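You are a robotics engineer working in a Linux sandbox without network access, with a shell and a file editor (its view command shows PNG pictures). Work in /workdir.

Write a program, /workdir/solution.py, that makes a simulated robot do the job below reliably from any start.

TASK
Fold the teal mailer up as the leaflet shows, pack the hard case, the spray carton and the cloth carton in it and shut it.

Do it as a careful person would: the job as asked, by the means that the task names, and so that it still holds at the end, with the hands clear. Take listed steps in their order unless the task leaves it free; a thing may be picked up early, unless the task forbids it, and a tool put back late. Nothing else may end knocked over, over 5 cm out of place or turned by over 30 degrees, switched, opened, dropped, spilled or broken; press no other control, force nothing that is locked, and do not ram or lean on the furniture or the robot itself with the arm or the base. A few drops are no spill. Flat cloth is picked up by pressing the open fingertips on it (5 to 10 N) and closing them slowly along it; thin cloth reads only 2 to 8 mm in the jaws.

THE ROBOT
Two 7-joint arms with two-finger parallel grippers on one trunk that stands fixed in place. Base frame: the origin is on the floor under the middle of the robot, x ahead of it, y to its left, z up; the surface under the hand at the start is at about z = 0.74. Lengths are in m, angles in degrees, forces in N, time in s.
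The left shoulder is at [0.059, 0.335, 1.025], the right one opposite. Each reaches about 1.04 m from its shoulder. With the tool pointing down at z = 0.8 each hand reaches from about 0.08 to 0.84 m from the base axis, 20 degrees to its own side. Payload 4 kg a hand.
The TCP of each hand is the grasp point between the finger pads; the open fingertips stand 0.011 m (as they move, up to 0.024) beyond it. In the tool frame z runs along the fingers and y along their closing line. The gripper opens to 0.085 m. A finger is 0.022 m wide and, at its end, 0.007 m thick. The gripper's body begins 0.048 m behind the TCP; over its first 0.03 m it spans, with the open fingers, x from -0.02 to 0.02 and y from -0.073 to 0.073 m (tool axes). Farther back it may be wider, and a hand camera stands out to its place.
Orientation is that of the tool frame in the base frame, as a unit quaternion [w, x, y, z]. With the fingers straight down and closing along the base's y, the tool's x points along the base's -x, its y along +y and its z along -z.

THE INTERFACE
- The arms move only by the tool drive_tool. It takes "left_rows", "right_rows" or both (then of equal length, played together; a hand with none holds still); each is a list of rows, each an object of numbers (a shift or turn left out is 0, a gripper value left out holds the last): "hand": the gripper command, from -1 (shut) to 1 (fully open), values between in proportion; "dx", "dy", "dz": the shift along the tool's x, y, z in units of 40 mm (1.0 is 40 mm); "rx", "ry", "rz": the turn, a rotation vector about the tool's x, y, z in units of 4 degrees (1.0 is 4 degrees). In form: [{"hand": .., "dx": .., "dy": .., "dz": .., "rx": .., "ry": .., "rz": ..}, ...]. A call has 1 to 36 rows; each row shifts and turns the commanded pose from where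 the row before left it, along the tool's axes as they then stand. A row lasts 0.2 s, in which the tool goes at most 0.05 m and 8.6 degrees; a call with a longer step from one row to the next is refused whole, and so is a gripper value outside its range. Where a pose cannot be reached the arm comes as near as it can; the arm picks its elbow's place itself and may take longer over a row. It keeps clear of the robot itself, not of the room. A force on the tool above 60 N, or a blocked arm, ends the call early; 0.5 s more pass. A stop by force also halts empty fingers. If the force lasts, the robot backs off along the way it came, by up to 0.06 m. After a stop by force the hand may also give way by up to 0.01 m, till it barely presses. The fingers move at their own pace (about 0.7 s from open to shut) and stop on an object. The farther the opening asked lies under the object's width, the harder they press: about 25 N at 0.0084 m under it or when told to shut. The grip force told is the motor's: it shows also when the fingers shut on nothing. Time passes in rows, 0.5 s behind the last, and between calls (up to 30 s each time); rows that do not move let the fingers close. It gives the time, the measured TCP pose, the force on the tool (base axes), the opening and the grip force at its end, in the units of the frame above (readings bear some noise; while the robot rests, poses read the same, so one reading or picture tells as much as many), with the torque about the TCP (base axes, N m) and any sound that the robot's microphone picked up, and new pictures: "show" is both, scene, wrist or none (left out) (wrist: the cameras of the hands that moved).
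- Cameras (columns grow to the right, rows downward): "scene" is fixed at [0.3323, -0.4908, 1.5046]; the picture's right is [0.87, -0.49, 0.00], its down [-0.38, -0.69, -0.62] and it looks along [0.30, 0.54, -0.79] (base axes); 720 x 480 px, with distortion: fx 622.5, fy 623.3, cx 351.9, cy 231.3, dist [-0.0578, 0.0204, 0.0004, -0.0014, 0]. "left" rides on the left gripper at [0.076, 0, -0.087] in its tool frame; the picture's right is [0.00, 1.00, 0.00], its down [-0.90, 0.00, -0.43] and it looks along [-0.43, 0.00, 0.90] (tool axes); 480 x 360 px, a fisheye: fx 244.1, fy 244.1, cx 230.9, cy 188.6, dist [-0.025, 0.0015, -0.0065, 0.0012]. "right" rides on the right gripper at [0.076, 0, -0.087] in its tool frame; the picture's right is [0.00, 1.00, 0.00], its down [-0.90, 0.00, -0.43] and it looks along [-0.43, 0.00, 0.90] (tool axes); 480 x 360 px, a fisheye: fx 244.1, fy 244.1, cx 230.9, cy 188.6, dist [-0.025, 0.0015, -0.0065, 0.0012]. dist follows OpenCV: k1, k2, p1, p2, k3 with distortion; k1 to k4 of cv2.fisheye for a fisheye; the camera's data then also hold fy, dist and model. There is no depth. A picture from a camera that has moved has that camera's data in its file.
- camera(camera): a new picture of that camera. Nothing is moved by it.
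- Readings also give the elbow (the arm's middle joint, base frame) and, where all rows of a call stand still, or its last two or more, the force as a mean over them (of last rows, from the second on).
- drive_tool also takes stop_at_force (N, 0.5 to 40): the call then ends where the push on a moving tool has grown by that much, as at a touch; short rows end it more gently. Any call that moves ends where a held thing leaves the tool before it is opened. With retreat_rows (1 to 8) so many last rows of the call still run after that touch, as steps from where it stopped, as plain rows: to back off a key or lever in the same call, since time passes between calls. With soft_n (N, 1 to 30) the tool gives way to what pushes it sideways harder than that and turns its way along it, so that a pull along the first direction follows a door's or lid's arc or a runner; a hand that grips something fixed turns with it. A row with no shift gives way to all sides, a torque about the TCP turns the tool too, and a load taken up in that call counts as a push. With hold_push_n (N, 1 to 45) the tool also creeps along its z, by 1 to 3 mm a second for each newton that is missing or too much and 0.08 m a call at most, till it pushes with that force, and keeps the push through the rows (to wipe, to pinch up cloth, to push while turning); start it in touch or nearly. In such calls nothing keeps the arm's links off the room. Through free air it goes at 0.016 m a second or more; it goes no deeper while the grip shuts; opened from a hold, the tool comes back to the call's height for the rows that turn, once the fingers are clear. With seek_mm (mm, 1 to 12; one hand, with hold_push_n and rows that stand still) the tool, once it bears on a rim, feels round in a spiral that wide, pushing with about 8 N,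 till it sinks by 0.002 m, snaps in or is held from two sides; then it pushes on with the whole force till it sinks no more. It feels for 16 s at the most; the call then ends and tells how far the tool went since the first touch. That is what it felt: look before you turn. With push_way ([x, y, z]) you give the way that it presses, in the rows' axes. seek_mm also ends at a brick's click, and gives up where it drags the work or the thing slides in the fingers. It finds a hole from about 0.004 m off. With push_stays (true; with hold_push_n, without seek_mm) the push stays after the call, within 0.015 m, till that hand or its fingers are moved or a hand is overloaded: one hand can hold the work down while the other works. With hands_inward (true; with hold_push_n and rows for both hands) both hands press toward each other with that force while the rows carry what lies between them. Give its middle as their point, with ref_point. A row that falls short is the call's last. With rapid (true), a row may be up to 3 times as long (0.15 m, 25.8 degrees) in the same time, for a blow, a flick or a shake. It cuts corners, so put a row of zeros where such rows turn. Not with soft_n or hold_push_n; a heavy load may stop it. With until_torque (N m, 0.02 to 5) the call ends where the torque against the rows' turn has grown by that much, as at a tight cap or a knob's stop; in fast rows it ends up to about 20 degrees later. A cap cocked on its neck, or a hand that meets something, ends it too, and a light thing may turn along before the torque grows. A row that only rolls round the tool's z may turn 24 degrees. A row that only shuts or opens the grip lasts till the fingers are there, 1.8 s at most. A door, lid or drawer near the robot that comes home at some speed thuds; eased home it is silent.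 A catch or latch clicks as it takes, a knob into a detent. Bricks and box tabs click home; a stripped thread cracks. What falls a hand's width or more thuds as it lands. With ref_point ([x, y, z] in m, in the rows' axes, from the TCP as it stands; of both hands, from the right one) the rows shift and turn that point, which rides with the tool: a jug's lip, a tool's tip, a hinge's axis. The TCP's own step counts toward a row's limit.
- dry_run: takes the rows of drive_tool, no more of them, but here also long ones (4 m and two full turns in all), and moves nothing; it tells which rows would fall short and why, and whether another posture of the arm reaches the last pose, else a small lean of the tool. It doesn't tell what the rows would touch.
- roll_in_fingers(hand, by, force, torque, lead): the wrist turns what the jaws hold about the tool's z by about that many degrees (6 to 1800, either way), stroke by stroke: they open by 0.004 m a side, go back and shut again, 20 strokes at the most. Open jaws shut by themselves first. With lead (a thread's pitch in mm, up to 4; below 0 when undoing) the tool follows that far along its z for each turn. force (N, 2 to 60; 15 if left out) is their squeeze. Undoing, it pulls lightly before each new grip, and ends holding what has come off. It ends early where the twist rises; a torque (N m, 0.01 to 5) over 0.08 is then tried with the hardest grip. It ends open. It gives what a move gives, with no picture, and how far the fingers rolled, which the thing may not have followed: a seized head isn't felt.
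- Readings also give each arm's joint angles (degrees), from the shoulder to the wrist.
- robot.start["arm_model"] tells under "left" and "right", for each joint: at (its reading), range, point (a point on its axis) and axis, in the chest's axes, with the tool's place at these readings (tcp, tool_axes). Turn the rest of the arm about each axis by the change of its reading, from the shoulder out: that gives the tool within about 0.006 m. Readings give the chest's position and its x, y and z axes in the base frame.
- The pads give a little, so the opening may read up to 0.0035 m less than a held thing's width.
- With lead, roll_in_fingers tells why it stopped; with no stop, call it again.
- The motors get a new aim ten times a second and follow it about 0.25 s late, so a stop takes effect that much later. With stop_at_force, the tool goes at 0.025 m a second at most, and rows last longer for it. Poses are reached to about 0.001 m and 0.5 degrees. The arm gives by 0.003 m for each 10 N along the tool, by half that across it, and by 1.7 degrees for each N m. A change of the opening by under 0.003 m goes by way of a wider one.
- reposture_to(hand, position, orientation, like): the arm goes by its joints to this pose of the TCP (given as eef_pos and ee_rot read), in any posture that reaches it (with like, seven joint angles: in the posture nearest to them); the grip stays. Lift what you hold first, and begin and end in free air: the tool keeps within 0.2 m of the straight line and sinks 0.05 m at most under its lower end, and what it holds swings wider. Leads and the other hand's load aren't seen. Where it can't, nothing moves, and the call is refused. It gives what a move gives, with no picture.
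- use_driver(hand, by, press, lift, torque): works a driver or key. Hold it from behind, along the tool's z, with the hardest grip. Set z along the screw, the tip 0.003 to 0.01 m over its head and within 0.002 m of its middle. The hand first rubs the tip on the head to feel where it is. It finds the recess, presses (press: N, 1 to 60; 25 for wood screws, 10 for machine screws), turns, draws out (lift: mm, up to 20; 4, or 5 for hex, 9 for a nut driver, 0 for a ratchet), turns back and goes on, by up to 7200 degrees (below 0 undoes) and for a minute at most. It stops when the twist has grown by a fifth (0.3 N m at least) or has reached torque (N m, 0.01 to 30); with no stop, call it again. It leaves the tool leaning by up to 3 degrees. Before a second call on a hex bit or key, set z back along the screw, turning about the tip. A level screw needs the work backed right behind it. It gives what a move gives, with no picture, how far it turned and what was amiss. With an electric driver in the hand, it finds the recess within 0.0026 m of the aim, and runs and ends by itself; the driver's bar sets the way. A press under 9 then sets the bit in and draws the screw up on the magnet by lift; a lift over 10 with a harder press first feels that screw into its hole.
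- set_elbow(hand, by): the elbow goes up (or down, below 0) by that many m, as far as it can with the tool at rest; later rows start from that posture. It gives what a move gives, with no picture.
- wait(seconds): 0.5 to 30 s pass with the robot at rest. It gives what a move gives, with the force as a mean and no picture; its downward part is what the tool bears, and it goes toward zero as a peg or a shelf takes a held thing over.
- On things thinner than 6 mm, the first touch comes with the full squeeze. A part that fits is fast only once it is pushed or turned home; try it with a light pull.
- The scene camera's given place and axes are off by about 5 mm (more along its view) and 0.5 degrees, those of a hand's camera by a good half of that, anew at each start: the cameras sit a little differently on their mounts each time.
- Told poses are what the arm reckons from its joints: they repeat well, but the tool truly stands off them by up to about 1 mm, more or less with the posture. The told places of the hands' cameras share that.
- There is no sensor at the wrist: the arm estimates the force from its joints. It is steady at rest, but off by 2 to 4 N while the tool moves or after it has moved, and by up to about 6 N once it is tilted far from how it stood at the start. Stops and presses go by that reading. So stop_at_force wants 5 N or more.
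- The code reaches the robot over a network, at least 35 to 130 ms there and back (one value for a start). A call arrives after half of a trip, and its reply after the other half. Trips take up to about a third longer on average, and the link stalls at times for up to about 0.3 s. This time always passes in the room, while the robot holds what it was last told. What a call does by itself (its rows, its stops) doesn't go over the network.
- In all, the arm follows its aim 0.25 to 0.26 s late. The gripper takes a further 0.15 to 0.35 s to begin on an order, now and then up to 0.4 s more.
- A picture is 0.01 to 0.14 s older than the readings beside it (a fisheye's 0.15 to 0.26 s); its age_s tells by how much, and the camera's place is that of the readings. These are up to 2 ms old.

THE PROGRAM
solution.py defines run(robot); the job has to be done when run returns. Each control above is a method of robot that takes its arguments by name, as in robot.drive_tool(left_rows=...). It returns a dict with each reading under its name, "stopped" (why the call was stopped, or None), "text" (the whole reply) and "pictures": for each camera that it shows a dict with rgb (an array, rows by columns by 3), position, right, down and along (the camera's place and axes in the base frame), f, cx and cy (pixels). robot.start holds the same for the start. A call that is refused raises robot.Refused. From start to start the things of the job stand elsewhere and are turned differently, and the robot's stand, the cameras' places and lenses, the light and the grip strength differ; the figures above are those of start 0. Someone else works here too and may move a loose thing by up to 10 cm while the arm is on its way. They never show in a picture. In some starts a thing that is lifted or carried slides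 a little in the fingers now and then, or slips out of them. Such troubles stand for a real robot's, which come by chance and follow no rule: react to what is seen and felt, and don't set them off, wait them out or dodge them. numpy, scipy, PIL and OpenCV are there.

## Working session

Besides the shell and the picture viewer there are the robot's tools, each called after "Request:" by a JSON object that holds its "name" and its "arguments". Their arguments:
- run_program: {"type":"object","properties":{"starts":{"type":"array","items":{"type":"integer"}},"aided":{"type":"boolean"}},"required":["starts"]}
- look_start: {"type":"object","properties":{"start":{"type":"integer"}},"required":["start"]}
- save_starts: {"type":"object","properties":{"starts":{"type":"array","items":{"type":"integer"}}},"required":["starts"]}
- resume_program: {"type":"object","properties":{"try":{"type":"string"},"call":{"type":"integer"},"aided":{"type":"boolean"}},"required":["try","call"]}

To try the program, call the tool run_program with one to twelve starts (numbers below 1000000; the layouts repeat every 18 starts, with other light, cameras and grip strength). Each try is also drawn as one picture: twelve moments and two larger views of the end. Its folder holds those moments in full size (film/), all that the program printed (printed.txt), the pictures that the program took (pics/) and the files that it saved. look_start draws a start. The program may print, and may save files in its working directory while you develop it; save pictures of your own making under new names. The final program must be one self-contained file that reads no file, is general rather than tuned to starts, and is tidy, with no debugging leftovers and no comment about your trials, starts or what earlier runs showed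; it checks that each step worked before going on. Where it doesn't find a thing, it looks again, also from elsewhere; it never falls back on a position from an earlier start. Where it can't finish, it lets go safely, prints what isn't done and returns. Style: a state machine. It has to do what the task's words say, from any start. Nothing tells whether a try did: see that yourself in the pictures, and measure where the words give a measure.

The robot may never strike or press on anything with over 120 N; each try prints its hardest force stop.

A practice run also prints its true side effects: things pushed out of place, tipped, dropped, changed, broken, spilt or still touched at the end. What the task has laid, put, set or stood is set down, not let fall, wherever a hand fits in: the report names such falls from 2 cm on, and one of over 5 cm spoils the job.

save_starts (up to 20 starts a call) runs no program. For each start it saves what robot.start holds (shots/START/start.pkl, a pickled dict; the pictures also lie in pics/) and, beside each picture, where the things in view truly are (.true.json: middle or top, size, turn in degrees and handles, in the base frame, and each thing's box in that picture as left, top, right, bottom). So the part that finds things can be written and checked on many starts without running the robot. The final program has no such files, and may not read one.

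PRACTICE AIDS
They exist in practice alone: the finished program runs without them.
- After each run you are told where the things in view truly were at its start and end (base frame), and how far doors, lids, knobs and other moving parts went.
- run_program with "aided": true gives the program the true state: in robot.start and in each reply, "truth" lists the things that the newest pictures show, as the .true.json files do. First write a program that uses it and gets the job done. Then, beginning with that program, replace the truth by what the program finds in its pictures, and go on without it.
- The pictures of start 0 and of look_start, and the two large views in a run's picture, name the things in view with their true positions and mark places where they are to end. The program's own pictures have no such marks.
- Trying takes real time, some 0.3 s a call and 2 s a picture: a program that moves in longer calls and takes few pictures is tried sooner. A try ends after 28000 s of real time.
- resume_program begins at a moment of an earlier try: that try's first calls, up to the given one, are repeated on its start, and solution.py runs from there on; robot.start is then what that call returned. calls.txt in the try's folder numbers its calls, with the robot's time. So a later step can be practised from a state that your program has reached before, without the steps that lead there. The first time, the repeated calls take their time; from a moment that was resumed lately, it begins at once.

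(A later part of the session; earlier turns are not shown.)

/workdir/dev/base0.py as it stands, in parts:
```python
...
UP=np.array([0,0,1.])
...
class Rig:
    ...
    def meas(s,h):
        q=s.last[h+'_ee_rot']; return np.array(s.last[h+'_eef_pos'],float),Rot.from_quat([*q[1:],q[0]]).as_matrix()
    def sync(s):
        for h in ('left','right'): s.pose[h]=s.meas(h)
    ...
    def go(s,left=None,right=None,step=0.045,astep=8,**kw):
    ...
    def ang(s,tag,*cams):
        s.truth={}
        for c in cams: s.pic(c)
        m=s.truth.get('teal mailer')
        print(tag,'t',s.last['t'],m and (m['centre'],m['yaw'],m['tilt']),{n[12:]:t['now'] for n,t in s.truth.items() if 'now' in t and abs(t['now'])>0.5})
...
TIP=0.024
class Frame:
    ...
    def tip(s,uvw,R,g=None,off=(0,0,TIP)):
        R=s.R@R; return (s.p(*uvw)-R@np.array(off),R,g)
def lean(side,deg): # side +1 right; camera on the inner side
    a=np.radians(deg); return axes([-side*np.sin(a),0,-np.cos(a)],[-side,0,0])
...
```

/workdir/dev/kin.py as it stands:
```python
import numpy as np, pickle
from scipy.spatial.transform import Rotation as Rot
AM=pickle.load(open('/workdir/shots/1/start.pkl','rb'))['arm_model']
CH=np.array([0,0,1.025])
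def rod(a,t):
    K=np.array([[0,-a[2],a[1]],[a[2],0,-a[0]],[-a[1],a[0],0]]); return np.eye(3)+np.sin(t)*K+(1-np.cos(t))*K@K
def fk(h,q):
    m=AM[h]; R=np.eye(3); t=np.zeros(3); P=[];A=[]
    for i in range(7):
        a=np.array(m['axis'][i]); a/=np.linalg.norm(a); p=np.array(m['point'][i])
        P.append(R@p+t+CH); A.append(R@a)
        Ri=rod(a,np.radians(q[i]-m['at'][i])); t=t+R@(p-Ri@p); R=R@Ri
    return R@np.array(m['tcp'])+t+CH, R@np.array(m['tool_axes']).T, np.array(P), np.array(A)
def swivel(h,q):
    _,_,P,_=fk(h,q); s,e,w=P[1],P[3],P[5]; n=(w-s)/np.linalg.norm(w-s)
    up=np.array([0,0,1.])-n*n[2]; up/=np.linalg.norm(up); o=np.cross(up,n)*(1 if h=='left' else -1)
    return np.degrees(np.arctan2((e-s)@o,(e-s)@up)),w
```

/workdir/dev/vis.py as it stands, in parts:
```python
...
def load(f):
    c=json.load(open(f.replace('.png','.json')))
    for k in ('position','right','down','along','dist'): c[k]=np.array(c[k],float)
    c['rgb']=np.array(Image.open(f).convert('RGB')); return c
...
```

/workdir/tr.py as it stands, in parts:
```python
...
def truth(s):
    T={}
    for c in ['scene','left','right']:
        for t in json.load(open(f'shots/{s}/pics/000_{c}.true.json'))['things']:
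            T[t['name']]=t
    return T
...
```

Request:
{"name": "resume_program", "arguments": {"try": "012_start6", "call": 29, "aided": true}}

```text
start 6: the program ran to its end; ended at 161 s after 25 calls; force stops 0; side effects: mo box is still touched; mo box front is still touched; picture: runs/015_start6/film.png
truly, at the start (base frame, m): teal mailer middle [0.55, -0.012, 0.741], turned -74.0 degrees; hard case middle [0.498, 0.383, 0.757], turned 43.0 degrees; teal mailer inside top [0.554, -0.01, 0.743], turned -74.0 degrees; spray carton middle [0.504, -0.275, 0.751], turned 76.0 degrees; cloth carton middle [0.727, -0.183, 0.749], turned -158.0 degrees; teal mailer left inner wall middle [0.492, 0.184, 0.741], turned to 0.0 degrees (shut 90.0, open 0.0); teal mailer left wall top middle [0.502, 0.151, 0.741], turned to 0.0 degrees (shut 90.0, open 0.0); teal mailer left back ear middle [0.598, 0.133, 0.741], turned to 0.0 degrees (shut 90.0, open 0.0); teal mailer left outer wall middle [0.512, 0.118, 0.741], turned to -0.0 degrees (shut 90.0, open 0.0); teal mailer left lid wing middle [0.685, 0.148, 0.741], turned to 0.0 degrees (shut 90.0, open 0.0); teal mailer right front ear middle [0.502, -0.156, 0.741], turned to -0.0 degrees (shut 90.0, open 0.0); teal mailer right wall top middle [0.598, -0.175, 0.741], turned to 0.0 degrees (shut 90.0, open 0.0); teal mailer right outer wall middle [0.588, -0.141, 0.741], turned to -0.0 degrees (shut 90.0, open 0.0); teal mailer right inner wall middle [0.608, -0.207, 0.741], turned to 0.0 degrees (shut 90.0, open 0.0); teal mailer front wall middle [0.466, -0.036, 0.741], turned to 0.0 degrees (shut 90.0, open 0.0); teal mailer left front ear middle [0.431, 0.084, 0.741], turned to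 -0.0 degrees (shut 90.0, open 0.0)
truly, at the end (base frame, m): teal mailer middle [0.521, 0.02, 0.741], turned -84.0 degrees; hard case middle [0.498, 0.383, 0.757], turned 43.0 degrees; teal mailer inside top [0.525, 0.021, 0.743], turned -84.0 degrees; spray carton middle [0.504, -0.275, 0.751], turned 76.0 degrees; cloth carton middle [0.727, -0.183, 0.749], turned -158.0 degrees; teal mailer front wall middle [0.442, 0.012, 0.763], turned to 44.6 degrees (shut 90.0, open 0.0); teal mailer right front ear middle [0.456, -0.112, 0.763], turned to 0.1 degrees (shut 90.0, open 0.0); teal mailer back wall middle [0.608, 0.029, 0.741], turned to 0.0 degrees (shut 90.0, open 0.0); teal mailer left outer wall middle [0.507, 0.154, 0.742], turned to 0.0 degrees (shut 90.0, open 0.0); teal mailer left front ear middle [0.431, 0.137, 0.763], turned to 0.0 degrees (shut 90.0, open 0.0); teal mailer left back ear middle [0.594, 0.153, 0.742], turned to 0.2 degrees (shut 90.0, open 0.0); teal mailer left wall top middle [0.504, 0.189, 0.742], turned to 0.4 degrees (shut 90.0, open 0.0); teal mailer right outer wall middle [0.534, -0.114, 0.742], turned to 0.4 degrees (shut 90.0, open 0.0); teal mailer right wall top middle [0.538, -0.149, 0.742], turned to 0.2 degrees (shut 90.0, open 0.0); teal mailer right back ear middle [0.62, -0.095, 0.742], turned to 0.2 degrees (shut 90.0, open 0.0); teal mailer left inner wall middle [0.5, 0.223, 0.742], turned to -0.0 degrees (shut 90.0, open 0.0)
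truly, parts that move: teal mailer left inner wall turns from 90 (shut) to 0 (open) degrees: 0 at the start, 0 to 0 on the way, -0 at the end; teal mailer left wall top turns from 90 (shut) to 0 (open) degrees: 0 at the start, 0 to 0.6 on the way, 0.4 at the end; teal mailer left back ear turns from 90 (shut) to 0 (open) degrees: 0 at the start, 0 to 0.2 on the way, 0.2 at the end; teal mailer left outer wall turns from 90 (shut) to 0 (open) degrees: -0 at the start, -0 to 0.1 on the way, 0 at the end; teal mailer left lid wing turns from 90 (shut) to 0 (open) degrees: 0 at the start, 0 to 0 on the way, 0 at the end; teal mailer right front ear turns from 90 (shut) to 0 (open) degrees: -0 at the start, -0 to 0.1 on the way, 0.1 at the end; teal mailer right wall top turns from 90 (shut) to 0 (open) degrees: 0 at the start, 0 to 0.6 on the way, 0.2 at the end; teal mailer right outer wall turns from 90 (shut) to 0 (open) degrees: -0 at the start, -0 to 0.4 on the way, 0.4 at the end
at t 42.9 ([0.505, 0.019, 0.741], -88.0, 0) {'left wall top': 0.6, 'right wall top': 0.6}
posture [ 49.  29. -20. 130.  81.  37. -48.] [50.2, 29.8, -18.8, 129.6, 80.7, 36.5, -47.0] 51.9
hold left t 56.4 [0.4941 0.0411 0.7687] err [-0.1  0.5 12.4] ang 0.6 F [-6.9, 6.4, 27.5] w 0.0
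held 10 [6.6] err [ 0.1 -2.2 -1.1] F [-1.  -2.3 -4.4] w 0.0304 [0.505, 0.019, 0.741] 0
held 20 [15.3] err [ 0.8 -2.  -2.3] F [-1.4 -3.3 -6.1] w 0.0309 [0.505, 0.019, 0.741] 0
held 30 [24.9] err [ 1.2 -2.4 -2.2] F [-1.2 -4.4 -5.4] w 0.0309 [0.506, 0.019, 0.741] 0
  free [9.1] err [0.2 0.2 0.3] F [-2.9  1.2 -0.9] w 0.03 [0.506, 0.019, 0.741] 0
held 45 [41.4] err [ 0.5 -2.2 -0.1] F [-2.2 -4.2 -2.8] w 0.0309 [0.506, 0.019, 0.741] 0
  free [13.6] err [-0.1 -0.6  0.8] F [-4.1  1.6  1.3] w 0.03 [0.506, 0.019, 0.741] 0
held 60 [55.7] err [ 0.3 -2.  -0.7] F [-1.7 -3.4 -2.5] w 0.0304 [0.507, 0.019, 0.741] 0
  free [26.1] err [-0.3 -0.3 -0.1] F [-3.   1.6  0.5] w 0.03 [0.507, 0.019, 0.741] 0
held 90 [85.0] err [ 0.3 -1.7 -0. ] F [-0.1 -2.9  0.4] w 0.0304 [0.508, 0.019, 0.741] 0
  free [42.1] err [-0.1 -0.4 -0.6] F [-3.3  1.1  0.3] w 0.03 [0.508, 0.019, 0.741] 0
  wait t 87.1 ([0.508, 0.019, 0.741], -87.0, 0) {'front wall': 42.1, 'left wall top': 0.6, 'right wall top': 0.6}
held 110 [79.2] err [-6.5 -9.9  7.9] F [  4.  -24.9  17.6] w 0.0304 [0.523, 0.021, 0.741] 0
  free [44.1] err [ 0.5  0.3 -0.7] F [-2.2  1.4 -0.8] w 0.03 [0.523, 0.021, 0.741] 0
  wait t 99.7 ([0.523, 0.021, 0.741], -84.0, 0) {'front wall': 44.1}
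wait t 130.5 ([0.521, 0.02, 0.741], -84.0, 0) {'front wall': 44.1}
wait t 161.2 ([0.521, 0.02, 0.741], -84.0, 0) {'front wall': 44.6}
```

```bash
cd /workdir; tail -1 runs/015_start6/calls.txt; cat > dev/e4.py <<'E'
def run(robot):
    g=Rig(robot); ST=[(None,None)]*2
    def now(*n):
        return [g.truth.get('teal mailer '+k,{}).get('now') for k in n]
    def rep(tag):
        p,R=g.meas('right'); print(tag,'err',(F.R.T@(p-g.pose['right'][0])*1000).round(1),'F',(F.R.T@g.last['right_ft_force']).round(1),g.truth['teal mailer']['centre'],g.truth['teal mailer']['tilt'])
    g.go(left=[(g.pose['left'][0]+UP*0.03,None)]); g.sync()
    g.ang('at','left'); m=g.truth['teal mailer']; F=Frame(*m['centre'][:2],m['yaw']+90)
    U=30; RL=lean(-1,35); RR=lean(1,25)
    g.go(left=[F.tip((-30,25,25),RL)],right=[F.tip((U+20,-150,120),RR,0)])
    g.go(left=[F.tip((-30,25,3+6.3-13),RL)]+ST,step=0.003)
    def fin(a,r=45):
        a=np.radians(a); return F.tip((U,-56.5-r*np.cos(a)-1.5*np.sin(a),1.5+r*np.sin(a)-1.5*np.cos(a)),RR,-1,(-0.011,0.0065,TIP))
    back=[F.tip((U,-100,62),RR,-1),F.tip((U,-135,45),RR,-1)]
    g.go(right=[F.tip((U,-150,45),RR,-1),back[1]])
    for a,hold in ((80,0),(80,20),(110,0),(130,0),(130,0),(150,0),(170,0),(177,10)):
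        g.go(right=[fin(x) for x in list(range(70,a,10))+[a]]+ST,step=0.012,show='wrist'); rep('held %d '%a+str(now('front wall')))
        if hold: g.last=robot.wait(seconds=hold); rep('  after %d'%hold)
        g.go(right=[fin(x) for x in range(a-10,69,-10)]+back[1:],step=0.012,show='wrist'); rep('  free '+str(now('front wall')))
    for k in (3,10,30):
        g.last=robot.wait(seconds=k); g.ang('wait','right')
E
cat dev/base0.py dev/e4.py > solution.py
```

```text
54 161.3 s camera
```

Request:
{"name": "resume_program", "arguments": {"try": "015_start6", "call": 49, "aided": true}}

```text
start 6: the program ran to its end; ended at 232 s after 29 calls; force stops 0; side effects: mo box is still touched; picture: runs/016_start6/film.png
truly, at the start (base frame, m): teal mailer middle [0.55, -0.012, 0.741], turned -74.0 degrees; hard case middle [0.498, 0.383, 0.757], turned 43.0 degrees; teal mailer inside top [0.554, -0.01, 0.743], turned -74.0 degrees; spray carton middle [0.504, -0.275, 0.751], turned 76.0 degrees; cloth carton middle [0.727, -0.183, 0.749], turned -158.0 degrees; teal mailer left inner wall middle [0.492, 0.184, 0.741], turned to 0.0 degrees (shut 90.0, open 0.0); teal mailer left wall top middle [0.502, 0.151, 0.741], turned to 0.0 degrees (shut 90.0, open 0.0); teal mailer left back ear middle [0.598, 0.133, 0.741], turned to 0.0 degrees (shut 90.0, open 0.0); teal mailer left outer wall middle [0.512, 0.118, 0.741], turned to -0.0 degrees (shut 90.0, open 0.0); teal mailer left lid wing middle [0.685, 0.148, 0.741], turned to 0.0 degrees (shut 90.0, open 0.0); teal mailer right front ear middle [0.502, -0.156, 0.741], turned to -0.0 degrees (shut 90.0, open 0.0); teal mailer right wall top middle [0.598, -0.175, 0.741], turned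 to 0.0 degrees (shut 90.0, open 0.0); teal mailer right outer wall middle [0.588, -0.141, 0.741], turned to -0.0 degrees (shut 90.0, open 0.0); teal mailer right inner wall middle [0.608, -0.207, 0.741], turned to 0.0 degrees (shut 90.0, open 0.0); teal mailer front wall middle [0.466, -0.036, 0.741], turned to 0.0 degrees (shut 90.0, open 0.0); teal mailer left front ear middle [0.431, 0.084, 0.741], turned to -0.0 degrees (shut 90.0, open 0.0)
truly, at the end (base frame, m): teal mailer middle [0.524, 0.02, 0.741], turned -85.0 degrees; hard case middle [0.498, 0.383, 0.757], turned 43.0 degrees; teal mailer inside top [0.528, 0.021, 0.743], turned -85.0 degrees; spray carton middle [0.504, -0.275, 0.751], turned 76.0 degrees; cloth carton middle [0.727, -0.183, 0.749], turned -158.0 degrees; teal mailer back wall middle [0.611, 0.029, 0.741], turned to 0.0 degrees (shut 90.0, open 0.0); teal mailer front wall middle [0.471, 0.015, 0.773], turned to 95.9 degrees (shut 90.0, open 0.0); teal mailer left outer wall middle [0.511, 0.155, 0.742], turned to 0.1 degrees (shut 90.0, open 0.0); teal mailer left back ear middle [0.598, 0.153, 0.742], turned to 0.3 degrees (shut 90.0, open 0.0); teal mailer right front ear middle [0.465, -0.104, 0.773], turned to -43.4 degrees (shut 90.0, open 0.0); teal mailer left front ear middle [0.442, 0.131, 0.773], turned to -43.4 degrees (shut 90.0, open 0.0); teal mailer left wall top middle [0.508, 0.189, 0.742], turned to 0.3 degrees (shut 90.0, open 0.0); teal mailer lid middle [0.697, 0.037, 0.742], turned to -0.0 degrees (shut 90.0, open 0.0); teal mailer left inner wall middle [0.504, 0.224, 0.742], turned to -0.0 degrees (shut 90.0, open 0.0); teal mailer left lid wing middle [0.687, 0.152, 0.742], turned to 0.1 degrees (shut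 90.0, open 0.0); teal mailer right outer wall middle [0.536, -0.114, 0.742], turned to 0.0 degrees (shut 90.0, open 0.0)
truly, parts that move: teal mailer left inner wall turns from 90 (shut) to 0 (open) degrees: 0 at the start, 0 to 0 on the way, -0 at the end; teal mailer left wall top turns from 90 (shut) to 0 (open) degrees: 0 at the start, 0 to 0.6 on the way, 0.3 at the end; teal mailer left back ear turns from 90 (shut) to 0 (open) degrees: 0 at the start, 0 to 0.3 on the way, 0.3 at the end; teal mailer left outer wall turns from 90 (shut) to 0 (open) degrees: -0 at the start, -0 to 0.2 on the way, 0.1 at the end; teal mailer left lid wing turns from 90 (shut) to 0 (open) degrees: 0 at the start, 0 to 0.1 on the way, 0.1 at the end; teal mailer right front ear turns from 90 (shut) to 0 (open) degrees: -0 at the start, -76.5 to 0.1 on the way, -43.4 at the end; teal mailer right wall top turns from 90 (shut) to 0 (open) degrees: 0 at the start, 0 to 0.6 on the way, 0.2 at the end; teal mailer right outer wall turns from 90 (shut) to 0 (open) degrees: -0 at the start, -0 to 0.4 on the way, 0 at the end
at t 100.5 ([0.521, 0.02, 0.742], -84.0, 0) {'front wall': 44.5}
held 80 [80.5] err [ 1.9 -1.4 10.1] F [ 7.7 -7.  20.5] [0.521, 0.02, 0.741] 0
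  free [44.1] err [-0.4 -0.4  0.3] F [-1.5  1.6  0.6] [0.521, 0.02, 0.741] 0
held 80 [80.4] err [ 2.2 -1.5  9.9] F [ 8.3 -7.1 21.9] [0.522, 0.02, 0.741] 0
  after 20 err [ 1.2 -1.1  9.9] F [ 6.5 -6.2 19.6] [0.522, 0.02, 0.741] 0
  free [44.1] err [-0.3 -0.4  0.6] F [-2.   1.2  1. ] [0.522, 0.021, 0.741] 0
held 110 [107.0] err [1.3 3.2 9.6] F [ 4.4  1.6 16.4] [0.523, 0.021, 0.741] 0
  free [51.8] err [-0.2 -0.8  0.7] F [-0.7 -0.   1.1] [0.523, 0.021, 0.741] 0
held 130 [123.3] err [-1.6 -2.6  1. ] F [-1.1 -1.8  3.8] [0.523, 0.021, 0.741] 0
  free [62.9] err [-0.3 -0.5  0.3] F [-2.3  0.7  1.1] [0.523, 0.021, 0.741] 0
held 130 [125.0] err [-0.7 -0.8  0.9] F [-0.9 -2.8  2.5] [0.523, 0.021, 0.741] 0
  free [66.7] err [-0.4 -0.7  0.5] F [-1.5  0.9  0.9] [0.523, 0.021, 0.741] 0
held 150 [138.5] err [-1.1 -1.6  4.5] F [ 0.7 -4.3  8.3] [0.523, 0.021, 0.741] 0
  free [73.3] err [-0.  -0.   0.7] F [-2.1  0.8  0.7] [0.523, 0.021, 0.741] 0
held 170 [149.3] err [-0.9 -2.1 12.1] F [ 4.3 -8.2 24.5] [0.523, 0.021, 0.741] 0
  free [80.6] err [-0.5 -0.6  0.1] F [-2.   2.   2.1] [0.523, 0.021, 0.741] 0
held 177 [160.0] err [-1.2 -0.2 10. ] F [ 1.6 -4.4 19.3] [0.523, 0.021, 0.741] 0
  after 10 err [-1.3  0.   9.6] F [ 1.3 -3.8 19.2] [0.523, 0.021, 0.741] 0
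  free [95.9] err [-0.5 -1.4  1.2] F [-1.2  1.4  0.7] [0.523, 0.021, 0.741] 0
wait t 190.4 ([0.523, 0.021, 0.741], -85.0, 0) {'front wall': 95.9, 'right front ear': -43.5, 'left front ear': -43.5}
wait t 201.1 ([0.523, 0.021, 0.741], -85.0, 0) {'front wall': 95.9, 'right front ear': -43.5, 'left front ear': -43.5}
wait t 231.9 ([0.524, 0.02, 0.741], -85.0, 0) {'front wall': 95.9, 'right front ear': -43.4, 'left front ear': -43.4}
```

```bash
cd /workdir; cat > dev/pinv.py <<'E'
import sys; sys.path.insert(0,'/workdir/dev')
from kin import *
def track(h,q,p1,R1,W=np.ones(7),n=40):
    q=q.copy(); p0,R0,_,_=fk(h,q); rv=Rot.from_matrix(R0.T@R1).as_rotvec()
    for k in list(range(1,n+1))+[n]:
        p,R,P,A=fk(h,q); pt=p0+(p1-p0)*k/n; Rt=R0@Rot.from_rotvec(rv*k/n).as_matrix()
        J=np.vstack([np.cross(A,p-P).T,A.T]); e=np.r_[pt-p,Rot.from_matrix(Rt@R.T).as_rotvec()]
        q+=np.degrees(W*(J.T@np.linalg.solve((J*W)@J.T+1e-6*np.eye(6),e)))
    return q
for f in sys.argv[1:]:
  L=pickle.load(open(f+'/log.pkl','rb'))
  for h in ('left','right'):
    for a,b in zip(L,L[1:]):
        q0,q1=np.array(a[h+'_joint angles']),np.array(b[h+'_joint angles'])
        if np.abs(q1-q0).max()>15:
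            p,R,_,_=fk(h,q1); q=track(h,q0,p,R); print(h,b['t'],(q1-q0).round(0),'pred err',(q-q1).round(0),'sw',round(swivel(h,q0)[0]),round(swivel(h,q1)[0]),round(swivel(h,q)[0]))
E
python3 dev/pinv.py runs/008_start1 runs/009_start1 runs/016_start6 runs/014_start6 | head -30
```

```text
right 23.1 [-16.   8. -26.  -1.  19.  12.  73.] pred err [-0.  0. -0. -0.  0.  0. -0.] sw 13 33 33
right 50.2 [ 16.  -6.  24.   3. -21. -13. -73.] pred err [ 0. -0.  0.  0. -0. -0.  0.] sw 34 15 15
right 12.5 [  9.  21.   5.  -0.   3. -23.  -8.] pred err [-1.  0. -1. -0.  1.  0. -1.] sw 3 1 2
right 22.6 [-27.   6.  -2.   3.  -1.  -7.  27.] pred err [-1.  0. -1. -0.  2.  0. -2.] sw 2 3 4
right 102.7 [-65.  10. -58.  -6. -47.   5.  71.] pred err [ 1. -3.  3.  0. -5. -2.  5.] sw 9 47 44
right 139.0 [ -0.   7.  -4. -17.  -4.  13.  11.] pred err [-0.  0. -0. -0.  1.  0. -0.] sw 43 50 51
right 141.4 [  0.  -7.   4.  17.   4. -13. -11.] pred err [ 0. -0.  0.  0. -1. -0.  1.] sw 50 43 43
right 144.7 [  0.  10.  -4. -19.  -3.  15.  12.] pred err [ 0. -0.  0.  0. -0. -0.  0.] sw 43 52 52
right 147.5 [ -0. -10.   4.  19.   3. -15. -11.] pred err [-0.  0. -1. -0.  1.  0. -1.] sw 52 43 43
right 150.7 [  0.  10.  -4. -20.  -3.  15.  12.] pred err [ 0. -0.  0.  0. -0. -0.  0.] sw 43 52 52
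right 153.6 [ -1. -10.   4.  20.   4. -14. -12.] pred err [ 0. -0.  0.  0. -0. -0.  0.] sw 52 43 43
right 157.2 [  1.  11.  -3. -21.  -3.  15.  13.] pred err [ 0. -0.  0.  0. -0. -0.  0.] sw 43 53 53
right 160.4 [ -1. -12.   4.  21.   2. -15. -12.] pred err [-0.  0. -1. -0.  1.  0. -1.] sw 53 43 44
right 164.4 [  1.  12.  -3. -22.  -3.  15.  13.] pred err [-0.  0. -0. -0.  0.  0. -0.] sw 43 52 52
right 168.1 [ -2. -12.   2.  22.   4. -14. -14.] pred err [ 0. -0.  1.  0. -1. -0.  1.] sw 52 44 43
right 172.3 [  2.  13.  -2. -22.  -2.  14.  14.] pred err [ 0. -0.  0.  0. -0. -0.  0.] sw 44 53 53
right 186.8 [ -2. -13.   2.  22.   2. -14. -14.] pred err [ 0. -0.  0.  0. -0. -0.  0.] sw 53 44 44
left 6.8 [ -2.  19. -13.  -2. -16. -18.  19.] pred err [ 0. -0.  0.  0. -0.  0.  0.] sw 2 12 12
right 6.8 [ 20.  17.  10.  25.  19. -37. -16.] pred err [-0.  0. -0. -0.  0.  0. -0.] sw 27 28 28
```

```bash
cd /workdir; ls; ls dev runs; cat dev/base0.py
```

```text
dev
pics
runs
shots
solution.py
start0
tr.py
dev:
base0.py
e1.py
e2.py
e3.py
e4.py
jl.py
kin.py
mont.py
pinv.py
vis.py

runs:
002_start1
003_start1
004_start1
005_start1
006_start1
007_start1
008_start1
009_start1
010_start6
011_start6
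012_start6
013_start6
014_start6
015_start6
016_start6
import numpy as np, cv2, pickle
from scipy.spatial.transform import Rotation as Rot
UP=np.array([0,0,1.])
def unit(v):
    v=np.asarray(v,float); return v/np.linalg.norm(v)
def turn(axis,deg): return Rot.from_rotvec(unit(axis)*np.radians(deg)).as_matrix()
def axes(z,x):
    z=unit(z); x=np.asarray(x,float); x=unit(x-z*(x@z)); return np.column_stack([x,np.cross(z,x),z])
class Rig:
    def __init__(s,robot):
        s.robot=robot; s.last=robot.start; s.pose={}; s.truth={}; s.sync(); s.note(robot.start); s.n=0
    def meas(s,h):
        q=s.last[h+'_ee_rot']; return np.array(s.last[h+'_eef_pos'],float),Rot.from_quat([*q[1:],q[0]]).as_matrix()
    def sync(s):
        for h in ('left','right'): s.pose[h]=s.meas(h)
    def note(s,r):
        for t in r.get('truth') or []:
            s.truth[t['name']]=t; t['t']=r.get('t')
    def rows(s,step,astep,**paths):
        rows={h:[] for h in paths}; cur={h:s.pose[h] for h in paths}
        for i in range(max(map(len,paths.values()))):
            seg={}
            for h,p in paths.items():
                w=p[min(i,len(p)-1)]
                P=cur[h][0] if w[0] is None else np.asarray(w[0],float); R=cur[h][1] if w[1] is None else w[1]
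                seg[h]=(P,R,w[2] if len(w)>2 else None,Rot.from_matrix(cur[h][1].T@R).as_rotvec())
            n=max(1,*[int(np.ceil(max(np.linalg.norm(P-cur[h][0])/step,np.degrees(np.linalg.norm(rv))/astep)-1e-6)) for h,(P,R,g,rv) in seg.items()])
            for h,(P,R,g,rv) in seg.items():
                for k in range(n):
                    Rk=cur[h][1]@Rot.from_rotvec(rv*k/n).as_matrix()
                    d=Rk.T@(P-cur[h][0])/n/0.04; r=np.degrees(rv)/n/4
                    row=dict(zip(('dx','dy','dz','rx','ry','rz'),map(float,[*d,*r])))
                    if g is not None: row['hand']=float(g)
                    rows[h].append(row)
                cur[h]=(P,R)
        return rows,cur
    def go(s,left=None,right=None,step=0.045,astep=8,**kw):
        paths={h:p for h,p in (('left',left),('right',right)) if p}
        rows,cur=s.rows(step,astep,**paths); N=len(next(iter(rows.values())))
        for a in range(0,N,36):
            k=dict(kw)
            if a+36<N: k.pop('show',None)
            s.last=s.robot.drive_tool(**{h+'_rows':r[a:a+36] for h,r in rows.items()},**k); s.note(s.last)
            s.extra()
            if s.last['stopped']:
                for h in paths: s.pose[h]=s.meas(h)
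                return s.last
        s.pose.update(cur); return s.last
    def rep(s,tag,*hs):
        for h in hs:
            p,R=s.meas(h); print(tag,h,'t',s.last['t'],p.round(4),'err',((p-s.pose[h][0])*1000).round(1),'ang %.1f'%np.degrees(Rot.from_matrix(R.T@s.pose[h][1]).magnitude()),'F',s.last[h+'_ft_force'],'w',s.last[h+'_gripper_width'])
    def pic(s,c):
        r=s.robot.camera(camera=c); s.note(r); return r['pictures'][c]
    def extra(s):
        for l in s.last['text'].split('\n'):
            if not l.startswith(('t:','left_','right_','chest','left joints','right joints','hardest','stops so','truth')): print('   >',l[:200])
        LOG.append({k:v for k,v in s.last.items() if k not in('pictures','truth','text')}); pickle.dump(LOG,open('log.pkl','wb'))
    def ang(s,tag,*cams):
        s.truth={}
        for c in cams: s.pic(c)
        m=s.truth.get('teal mailer')
        print(tag,'t',s.last['t'],m and (m['centre'],m['yaw'],m['tilt']),{n[12:]:t['now'] for n,t in s.truth.items() if 'now' in t and abs(t['now'])>0.5})
LOG=[]
TIP=0.024
class Frame:
    def __init__(s,x,y,deg,z=0.74):
        s.o=np.array([x,y,z]); s.R=turn(UP,deg-90)
    def p(s,u,v,w): return s.o+s.R@np.array([u,v,w])/1000
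    def tip(s,uvw,R,g=None,off=(0,0,TIP)):
        R=s.R@R; return (s.p(*uvw)-R@np.array(off),R,g)
def lean(side,deg): # side +1 right; camera on the inner side
    a=np.radians(deg); return axes([-side*np.sin(a),0,-np.cos(a)],[-side,0,0])
def ik(h,p,R,sw,flip=1):
    sg=1 if h=='left' else -1
    S=np.array([0.06,0.33*sg,1.025]); W=p-0.3095*R[:,2]; d=np.linalg.norm(W-S); n=(W-S)/d
    a,b=0.4207,0.3144; c=np.clip((a*a+d*d-b*b)/(2*a*d),-1,1)
    up=unit(UP-n*n[2]); o=np.cross(up,n)*sg; s=np.radians(sw)
    e=n*c+np.sqrt(1-c*c)*(up*np.cos(s)+o*np.sin(s)); f=unit(W-S-a*e)
    q=[];M=np.eye(3)
    for v,fl in ((e,1),(f,1),(R[:,2],flip)):
        v=M.T@v; az=np.degrees(np.arctan2(fl*v[1],fl*v[0])); el=fl*np.degrees(np.arccos(np.clip(v[2],-1,1))); q+=[az,el]; M=M@turn(UP,az)@turn([0,1,0],el)
    x=-M.T@R[:,0]; q.append(np.degrees(np.arctan2(x[1],x[0])))
    return np.array(q)*[-sg,1,sg,1,sg,1,sg]
def posture(g,h,w,sw=0,flip=1):
    q=ik(h,w[0],w[1],sw,flip); x=Rot.from_matrix(w[1]).as_quat()
    g.last=g.robot.reposture_to(hand=h,position=[float(v) for v in w[0]],orientation=[float(v) for v in (x[3],*x[:3])],like=[float(v) for v in q]); g.extra()
    g.pose[h]=(w[0],w[1]); print('posture',q.round(0),g.last[h+'_joint angles'],g.last['t'])
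```

```bash
cd /workdir; cat dev/e3.py; echo -------; cat dev/e4.py; echo ------; cat dev/kin.py; echo -----; cat dev/pinv.py; echo -----; cat dev/vis.py; cat tr.py
```

```text
def tipz(w): return 0.011+0.013*np.interp(w,[0,.02,.04,.06,.085],[1,.95,.79,.52,0])
def run(robot):
    g=Rig(robot); ST=[(None,None)]*2
    def now(*n):
        return [g.truth.get('teal mailer '+k,{}).get('now') for k in n]
    def rep(tag):
        p,R=g.meas('right'); print(tag,'err',(F.R.T@(p-g.pose['right'][0])*1000).round(1),'F',(F.R.T@g.last['right_ft_force']).round(1),'w',g.last['right_gripper_width'],g.truth['teal mailer']['centre'],g.truth['teal mailer']['tilt'])
    g.ang('at','left'); m=g.truth['teal mailer']; F=Frame(*m['centre'][:2],m['yaw']+90)
    U=55; RL=lean(-1,30); W=0.03; gr=W/0.0425-1
    def fin(a,d=12,e=None,gap=0):
        e=np.radians(max(50,a) if e is None else e); a=np.radians(a)
        v=-56.5-62.5*np.cos(a)-1.5*np.sin(a)+d*np.cos(e)-gap*np.sin(e); w=1.5+62.5*np.sin(a)-1.5*np.cos(a)-d*np.sin(e)-gap*np.cos(e)
        return F.tip((U,v,w),axes([0,np.cos(e),-np.sin(e)],[-1,0,0]),gr,(0,-W/2,tipz(W)))
    g.go(left=[F.tip((-50,-10,150),RL,-1),F.tip((-10,-10,18),RL)])
    posture(g,'right',fin(0,-80,60),10)
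    g.go(right=[fin(0,-20),fin(0,-10,gap=5),fin(0,12,gap=5)],step=0.02)
    g.go(left=[F.tip((-10,-10,3+5.5-13),RL)]+ST,step=0.003); g.rep('hold','left')
    a0=0
    for a in (10,20,30,45,60,90,110):
        g.go(right=[fin(x) for x in np.arange(a0+5,a+1,5)]+ST,show='wrist'); rep('held %d '%a+str(now('front wall'))); a0=a
        if a<30: continue
        a0=max(0,a-50)
        g.go(right=[fin(x) for x in np.arange(a-5,a0-1,-5)],show='wrist'); rep('  free '+str(now('front wall')))
        if a>=90: g.last=robot.wait(seconds=5); g.ang('  wait','right')
    for k in range(2):
        g.last=robot.wait(seconds=30); g.ang('wait','right')
-------
def run(robot):
    g=Rig(robot); ST=[(None,None)]*2
    def now(*n):
        return [g.truth.get('teal mailer '+k,{}).get('now') for k in n]
    def rep(tag):
        p,R=g.meas('right'); print(tag,'err',(F.R.T@(p-g.pose['right'][0])*1000).round(1),'F',(F.R.T@g.last['right_ft_force']).round(1),g.truth['teal mailer']['centre'],g.truth['teal mailer']['tilt'])
    g.go(left=[(g.pose['left'][0]+UP*0.03,None)]); g.sync()
    g.ang('at','left'); m=g.truth['teal mailer']; F=Frame(*m['centre'][:2],m['yaw']+90)
    U=30; RL=lean(-1,35); RR=lean(1,25)
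    g.go(left=[F.tip((-30,25,25),RL)],right=[F.tip((U+20,-150,120),RR,0)])
    g.go(left=[F.tip((-30,25,3+6.3-13),RL)]+ST,step=0.003)
    def fin(a,r=45):
        a=np.radians(a); return F.tip((U,-56.5-r*np.cos(a)-1.5*np.sin(a),1.5+r*np.sin(a)-1.5*np.cos(a)),RR,-1,(-0.011,0.0065,TIP))
    back=[F.tip((U,-100,62),RR,-1),F.tip((U,-135,45),RR,-1)]
    g.go(right=[F.tip((U,-150,45),RR,-1),back[1]])
    for a,hold in ((80,0),(80,20),(110,0),(130,0),(130,0),(150,0),(170,0),(177,10)):
        g.go(right=[fin(x) for x in list(range(70,a,10))+[a]]+ST,step=0.012,show='wrist'); rep('held %d '%a+str(now('front wall')))
        if hold: g.last=robot.wait(seconds=hold); rep('  after %d'%hold)
        g.go(right=[fin(x) for x in range(a-10,69,-10)]+back[1:],step=0.012,show='wrist'); rep('  free '+str(now('front wall')))
    for k in (3,10,30):
        g.last=robot.wait(seconds=k); g.ang('wait','right')
------
import numpy as np, pickle
from scipy.spatial.transform import Rotation as Rot
AM=pickle.load(open('/workdir/shots/1/start.pkl','rb'))['arm_model']
CH=np.array([0,0,1.025])
def rod(a,t):
    K=np.array([[0,-a[2],a[1]],[a[2],0,-a[0]],[-a[1],a[0],0]]); return np.eye(3)+np.sin(t)*K+(1-np.cos(t))*K@K
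def fk(h,q):
    m=AM[h]; R=np.eye(3); t=np.zeros(3); P=[];A=[]
    for i in range(7):
        a=np.array(m['axis'][i]); a/=np.linalg.norm(a); p=np.array(m['point'][i])
        P.append(R@p+t+CH); A.append(R@a)
        Ri=rod(a,np.radians(q[i]-m['at'][i])); t=t+R@(p-Ri@p); R=R@Ri
    return R@np.array(m['tcp'])+t+CH, R@np.array(m['tool_axes']).T, np.array(P), np.array(A)
def swivel(h,q):
    _,_,P,_=fk(h,q); s,e,w=P[1],P[3],P[5]; n=(w-s)/np.linalg.norm(w-s)
    up=np.array([0,0,1.])-n*n[2]; up/=np.linalg.norm(up); o=np.cross(up,n)*(1 if h=='left' else -1)
    return np.degrees(np.arctan2((e-s)@o,(e-s)@up)),w
-----
import sys; sys.path.insert(0,'/workdir/dev')
from kin import *
def track(h,q,p1,R1,W=np.ones(7),n=40):
    q=q.copy(); p0,R0,_,_=fk(h,q); rv=Rot.from_matrix(R0.T@R1).as_rotvec()
    for k in list(range(1,n+1))+[n]:
        p,R,P,A=fk(h,q); pt=p0+(p1-p0)*k/n; Rt=R0@Rot.from_rotvec(rv*k/n).as_matrix()
        J=np.vstack([np.cross(A,p-P).T,A.T]); e=np.r_[pt-p,Rot.from_matrix(Rt@R.T).as_rotvec()]
        q+=np.degrees(W*(J.T@np.linalg.solve((J*W)@J.T+1e-6*np.eye(6),e)))
    return q
for f in sys.argv[1:]:
  L=pickle.load(open(f+'/log.pkl','rb'))
  for h in ('left','right'):
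    for a,b in zip(L,L[1:]):
        q0,q1=np.array(a[h+'_joint angles']),np.array(b[h+'_joint angles'])
        if np.abs(q1-q0).max()>15:
            p,R,_,_=fk(h,q1); q=track(h,q0,p,R); print(h,b['t'],(q1-q0).round(0),'pred err',(q-q1).round(0),'sw',round(swivel(h,q0)[0]),round(swivel(h,q1)[0]),round(swivel(h,q)[0]))
-----
import numpy as np, cv2, json
from PIL import Image
def load(f):
    c=json.load(open(f.replace('.png','.json')))
    for k in ('position','right','down','along','dist'): c[k]=np.array(c[k],float)
    c['rgb']=np.array(Image.open(f).convert('RGB')); return c
def project(c,P):
    d=np.asarray(P)-c['position']; x,y,z=d@c['right'],d@c['down'],d@c['along']; k=c['dist']
    if c['model']=='fisheye':
        r=np.hypot(x,y)+1e-12; t=np.arctan2(r,z); td=t*(1+k[0]*t**2+k[1]*t**4+k[2]*t**6+k[3]*t**8); a,b=x/r*td,y/r*td
    else:
        x,y=x/z,y/z; r2=x*x+y*y; s=1+k[0]*r2+k[1]*r2**2+k[4]*r2**3
        a=x*s+2*k[2]*x*y+k[3]*(r2+2*x*x); b=y*s+k[2]*(r2+2*y*y)+2*k[3]*x*y
    return np.stack([c['f']*a+c['cx'],c['fy']*b+c['cy']],-1)
def rectify(c,o,U,V,ur,vr,res=0.0005,grid=0.02):
    u=np.arange(ur[0],ur[1],res); v=np.arange(vr[1],vr[0],-res)
    P=np.asarray(o)+u[None,:,None]*np.asarray(U)+v[:,None,None]*np.asarray(V)
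    px=project(c,P).astype(np.float32); im=cv2.remap(c['rgb'],px[...,0],px[...,1],cv2.INTER_CUBIC)
    if grid:
        ov=im.copy()
        for a in np.arange(np.ceil(ur[0]/grid),ur[1]/grid):
            x=int(round((a*grid-ur[0])/res)); cv2.line(ov,(x,0),(x,len(v)),(255,0,0),1); cv2.putText(im,'%d'%round(a*grid*1000),(x-10,10),0,0.35,(255,255,0));cv2.putText(ov,'%d'%round(a*grid*1000),(x-10,10),0,0.35,(255,255,0))
        for a in np.arange(np.ceil(vr[0]/grid),vr[1]/grid):
            y=int(round((vr[1]-a*grid)/res)); cv2.line(ov,(0,y),(len(u),y),(255,0,0),1); cv2.putText(im,'%d'%round(a*grid*1000),(0,y),0,0.35,(255,255,0));cv2.putText(ov,'%d'%round(a*grid*1000),(0,y),0,0.35,(255,255,0))
        im=cv2.addWeighted(im,0.7,ov,0.3,0)
    return im
import json,glob,numpy as np
def truth(s):
    T={}
    for c in ['scene','left','right']:
        for t in json.load(open(f'shots/{s}/pics/000_{c}.true.json'))['things']:
            T[t['name']]=t
    return T
if __name__=='__main__':
  import pickle
  for s in range(18):
    T=truth(s)
    d=pickle.load(open(f'shots/{s}/start.pkl','rb'))
    print('==',s,d['left_eef_pos'],d['right_eef_pos'],d['chest position'],d['pictures']['scene']['position'])
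    for n,t in T.items():
        if 'moves' not in t: print('  ',n,t.get('centre',t.get('top')),t['size'],t['yaw'],t.get('foot_top_z'))
def mframe(T):
    m=T['teal mailer']; c=np.array(m['centre']); a=np.radians(m['yaw'])
    u=np.array([np.cos(a),np.sin(a),0]); v=np.array([-u[1],u[0],0])
    sc=0
    for n,t in T.items():
        if 'moves' in t:
            d=np.array(t['pivot'])-c
            if 'right' in n: sc+=d@u
            if 'left' in n: sc-=d@u
    if sc<0: u,v=-u,-v
    return c,np.array([u,v,[0,0,1]])
```

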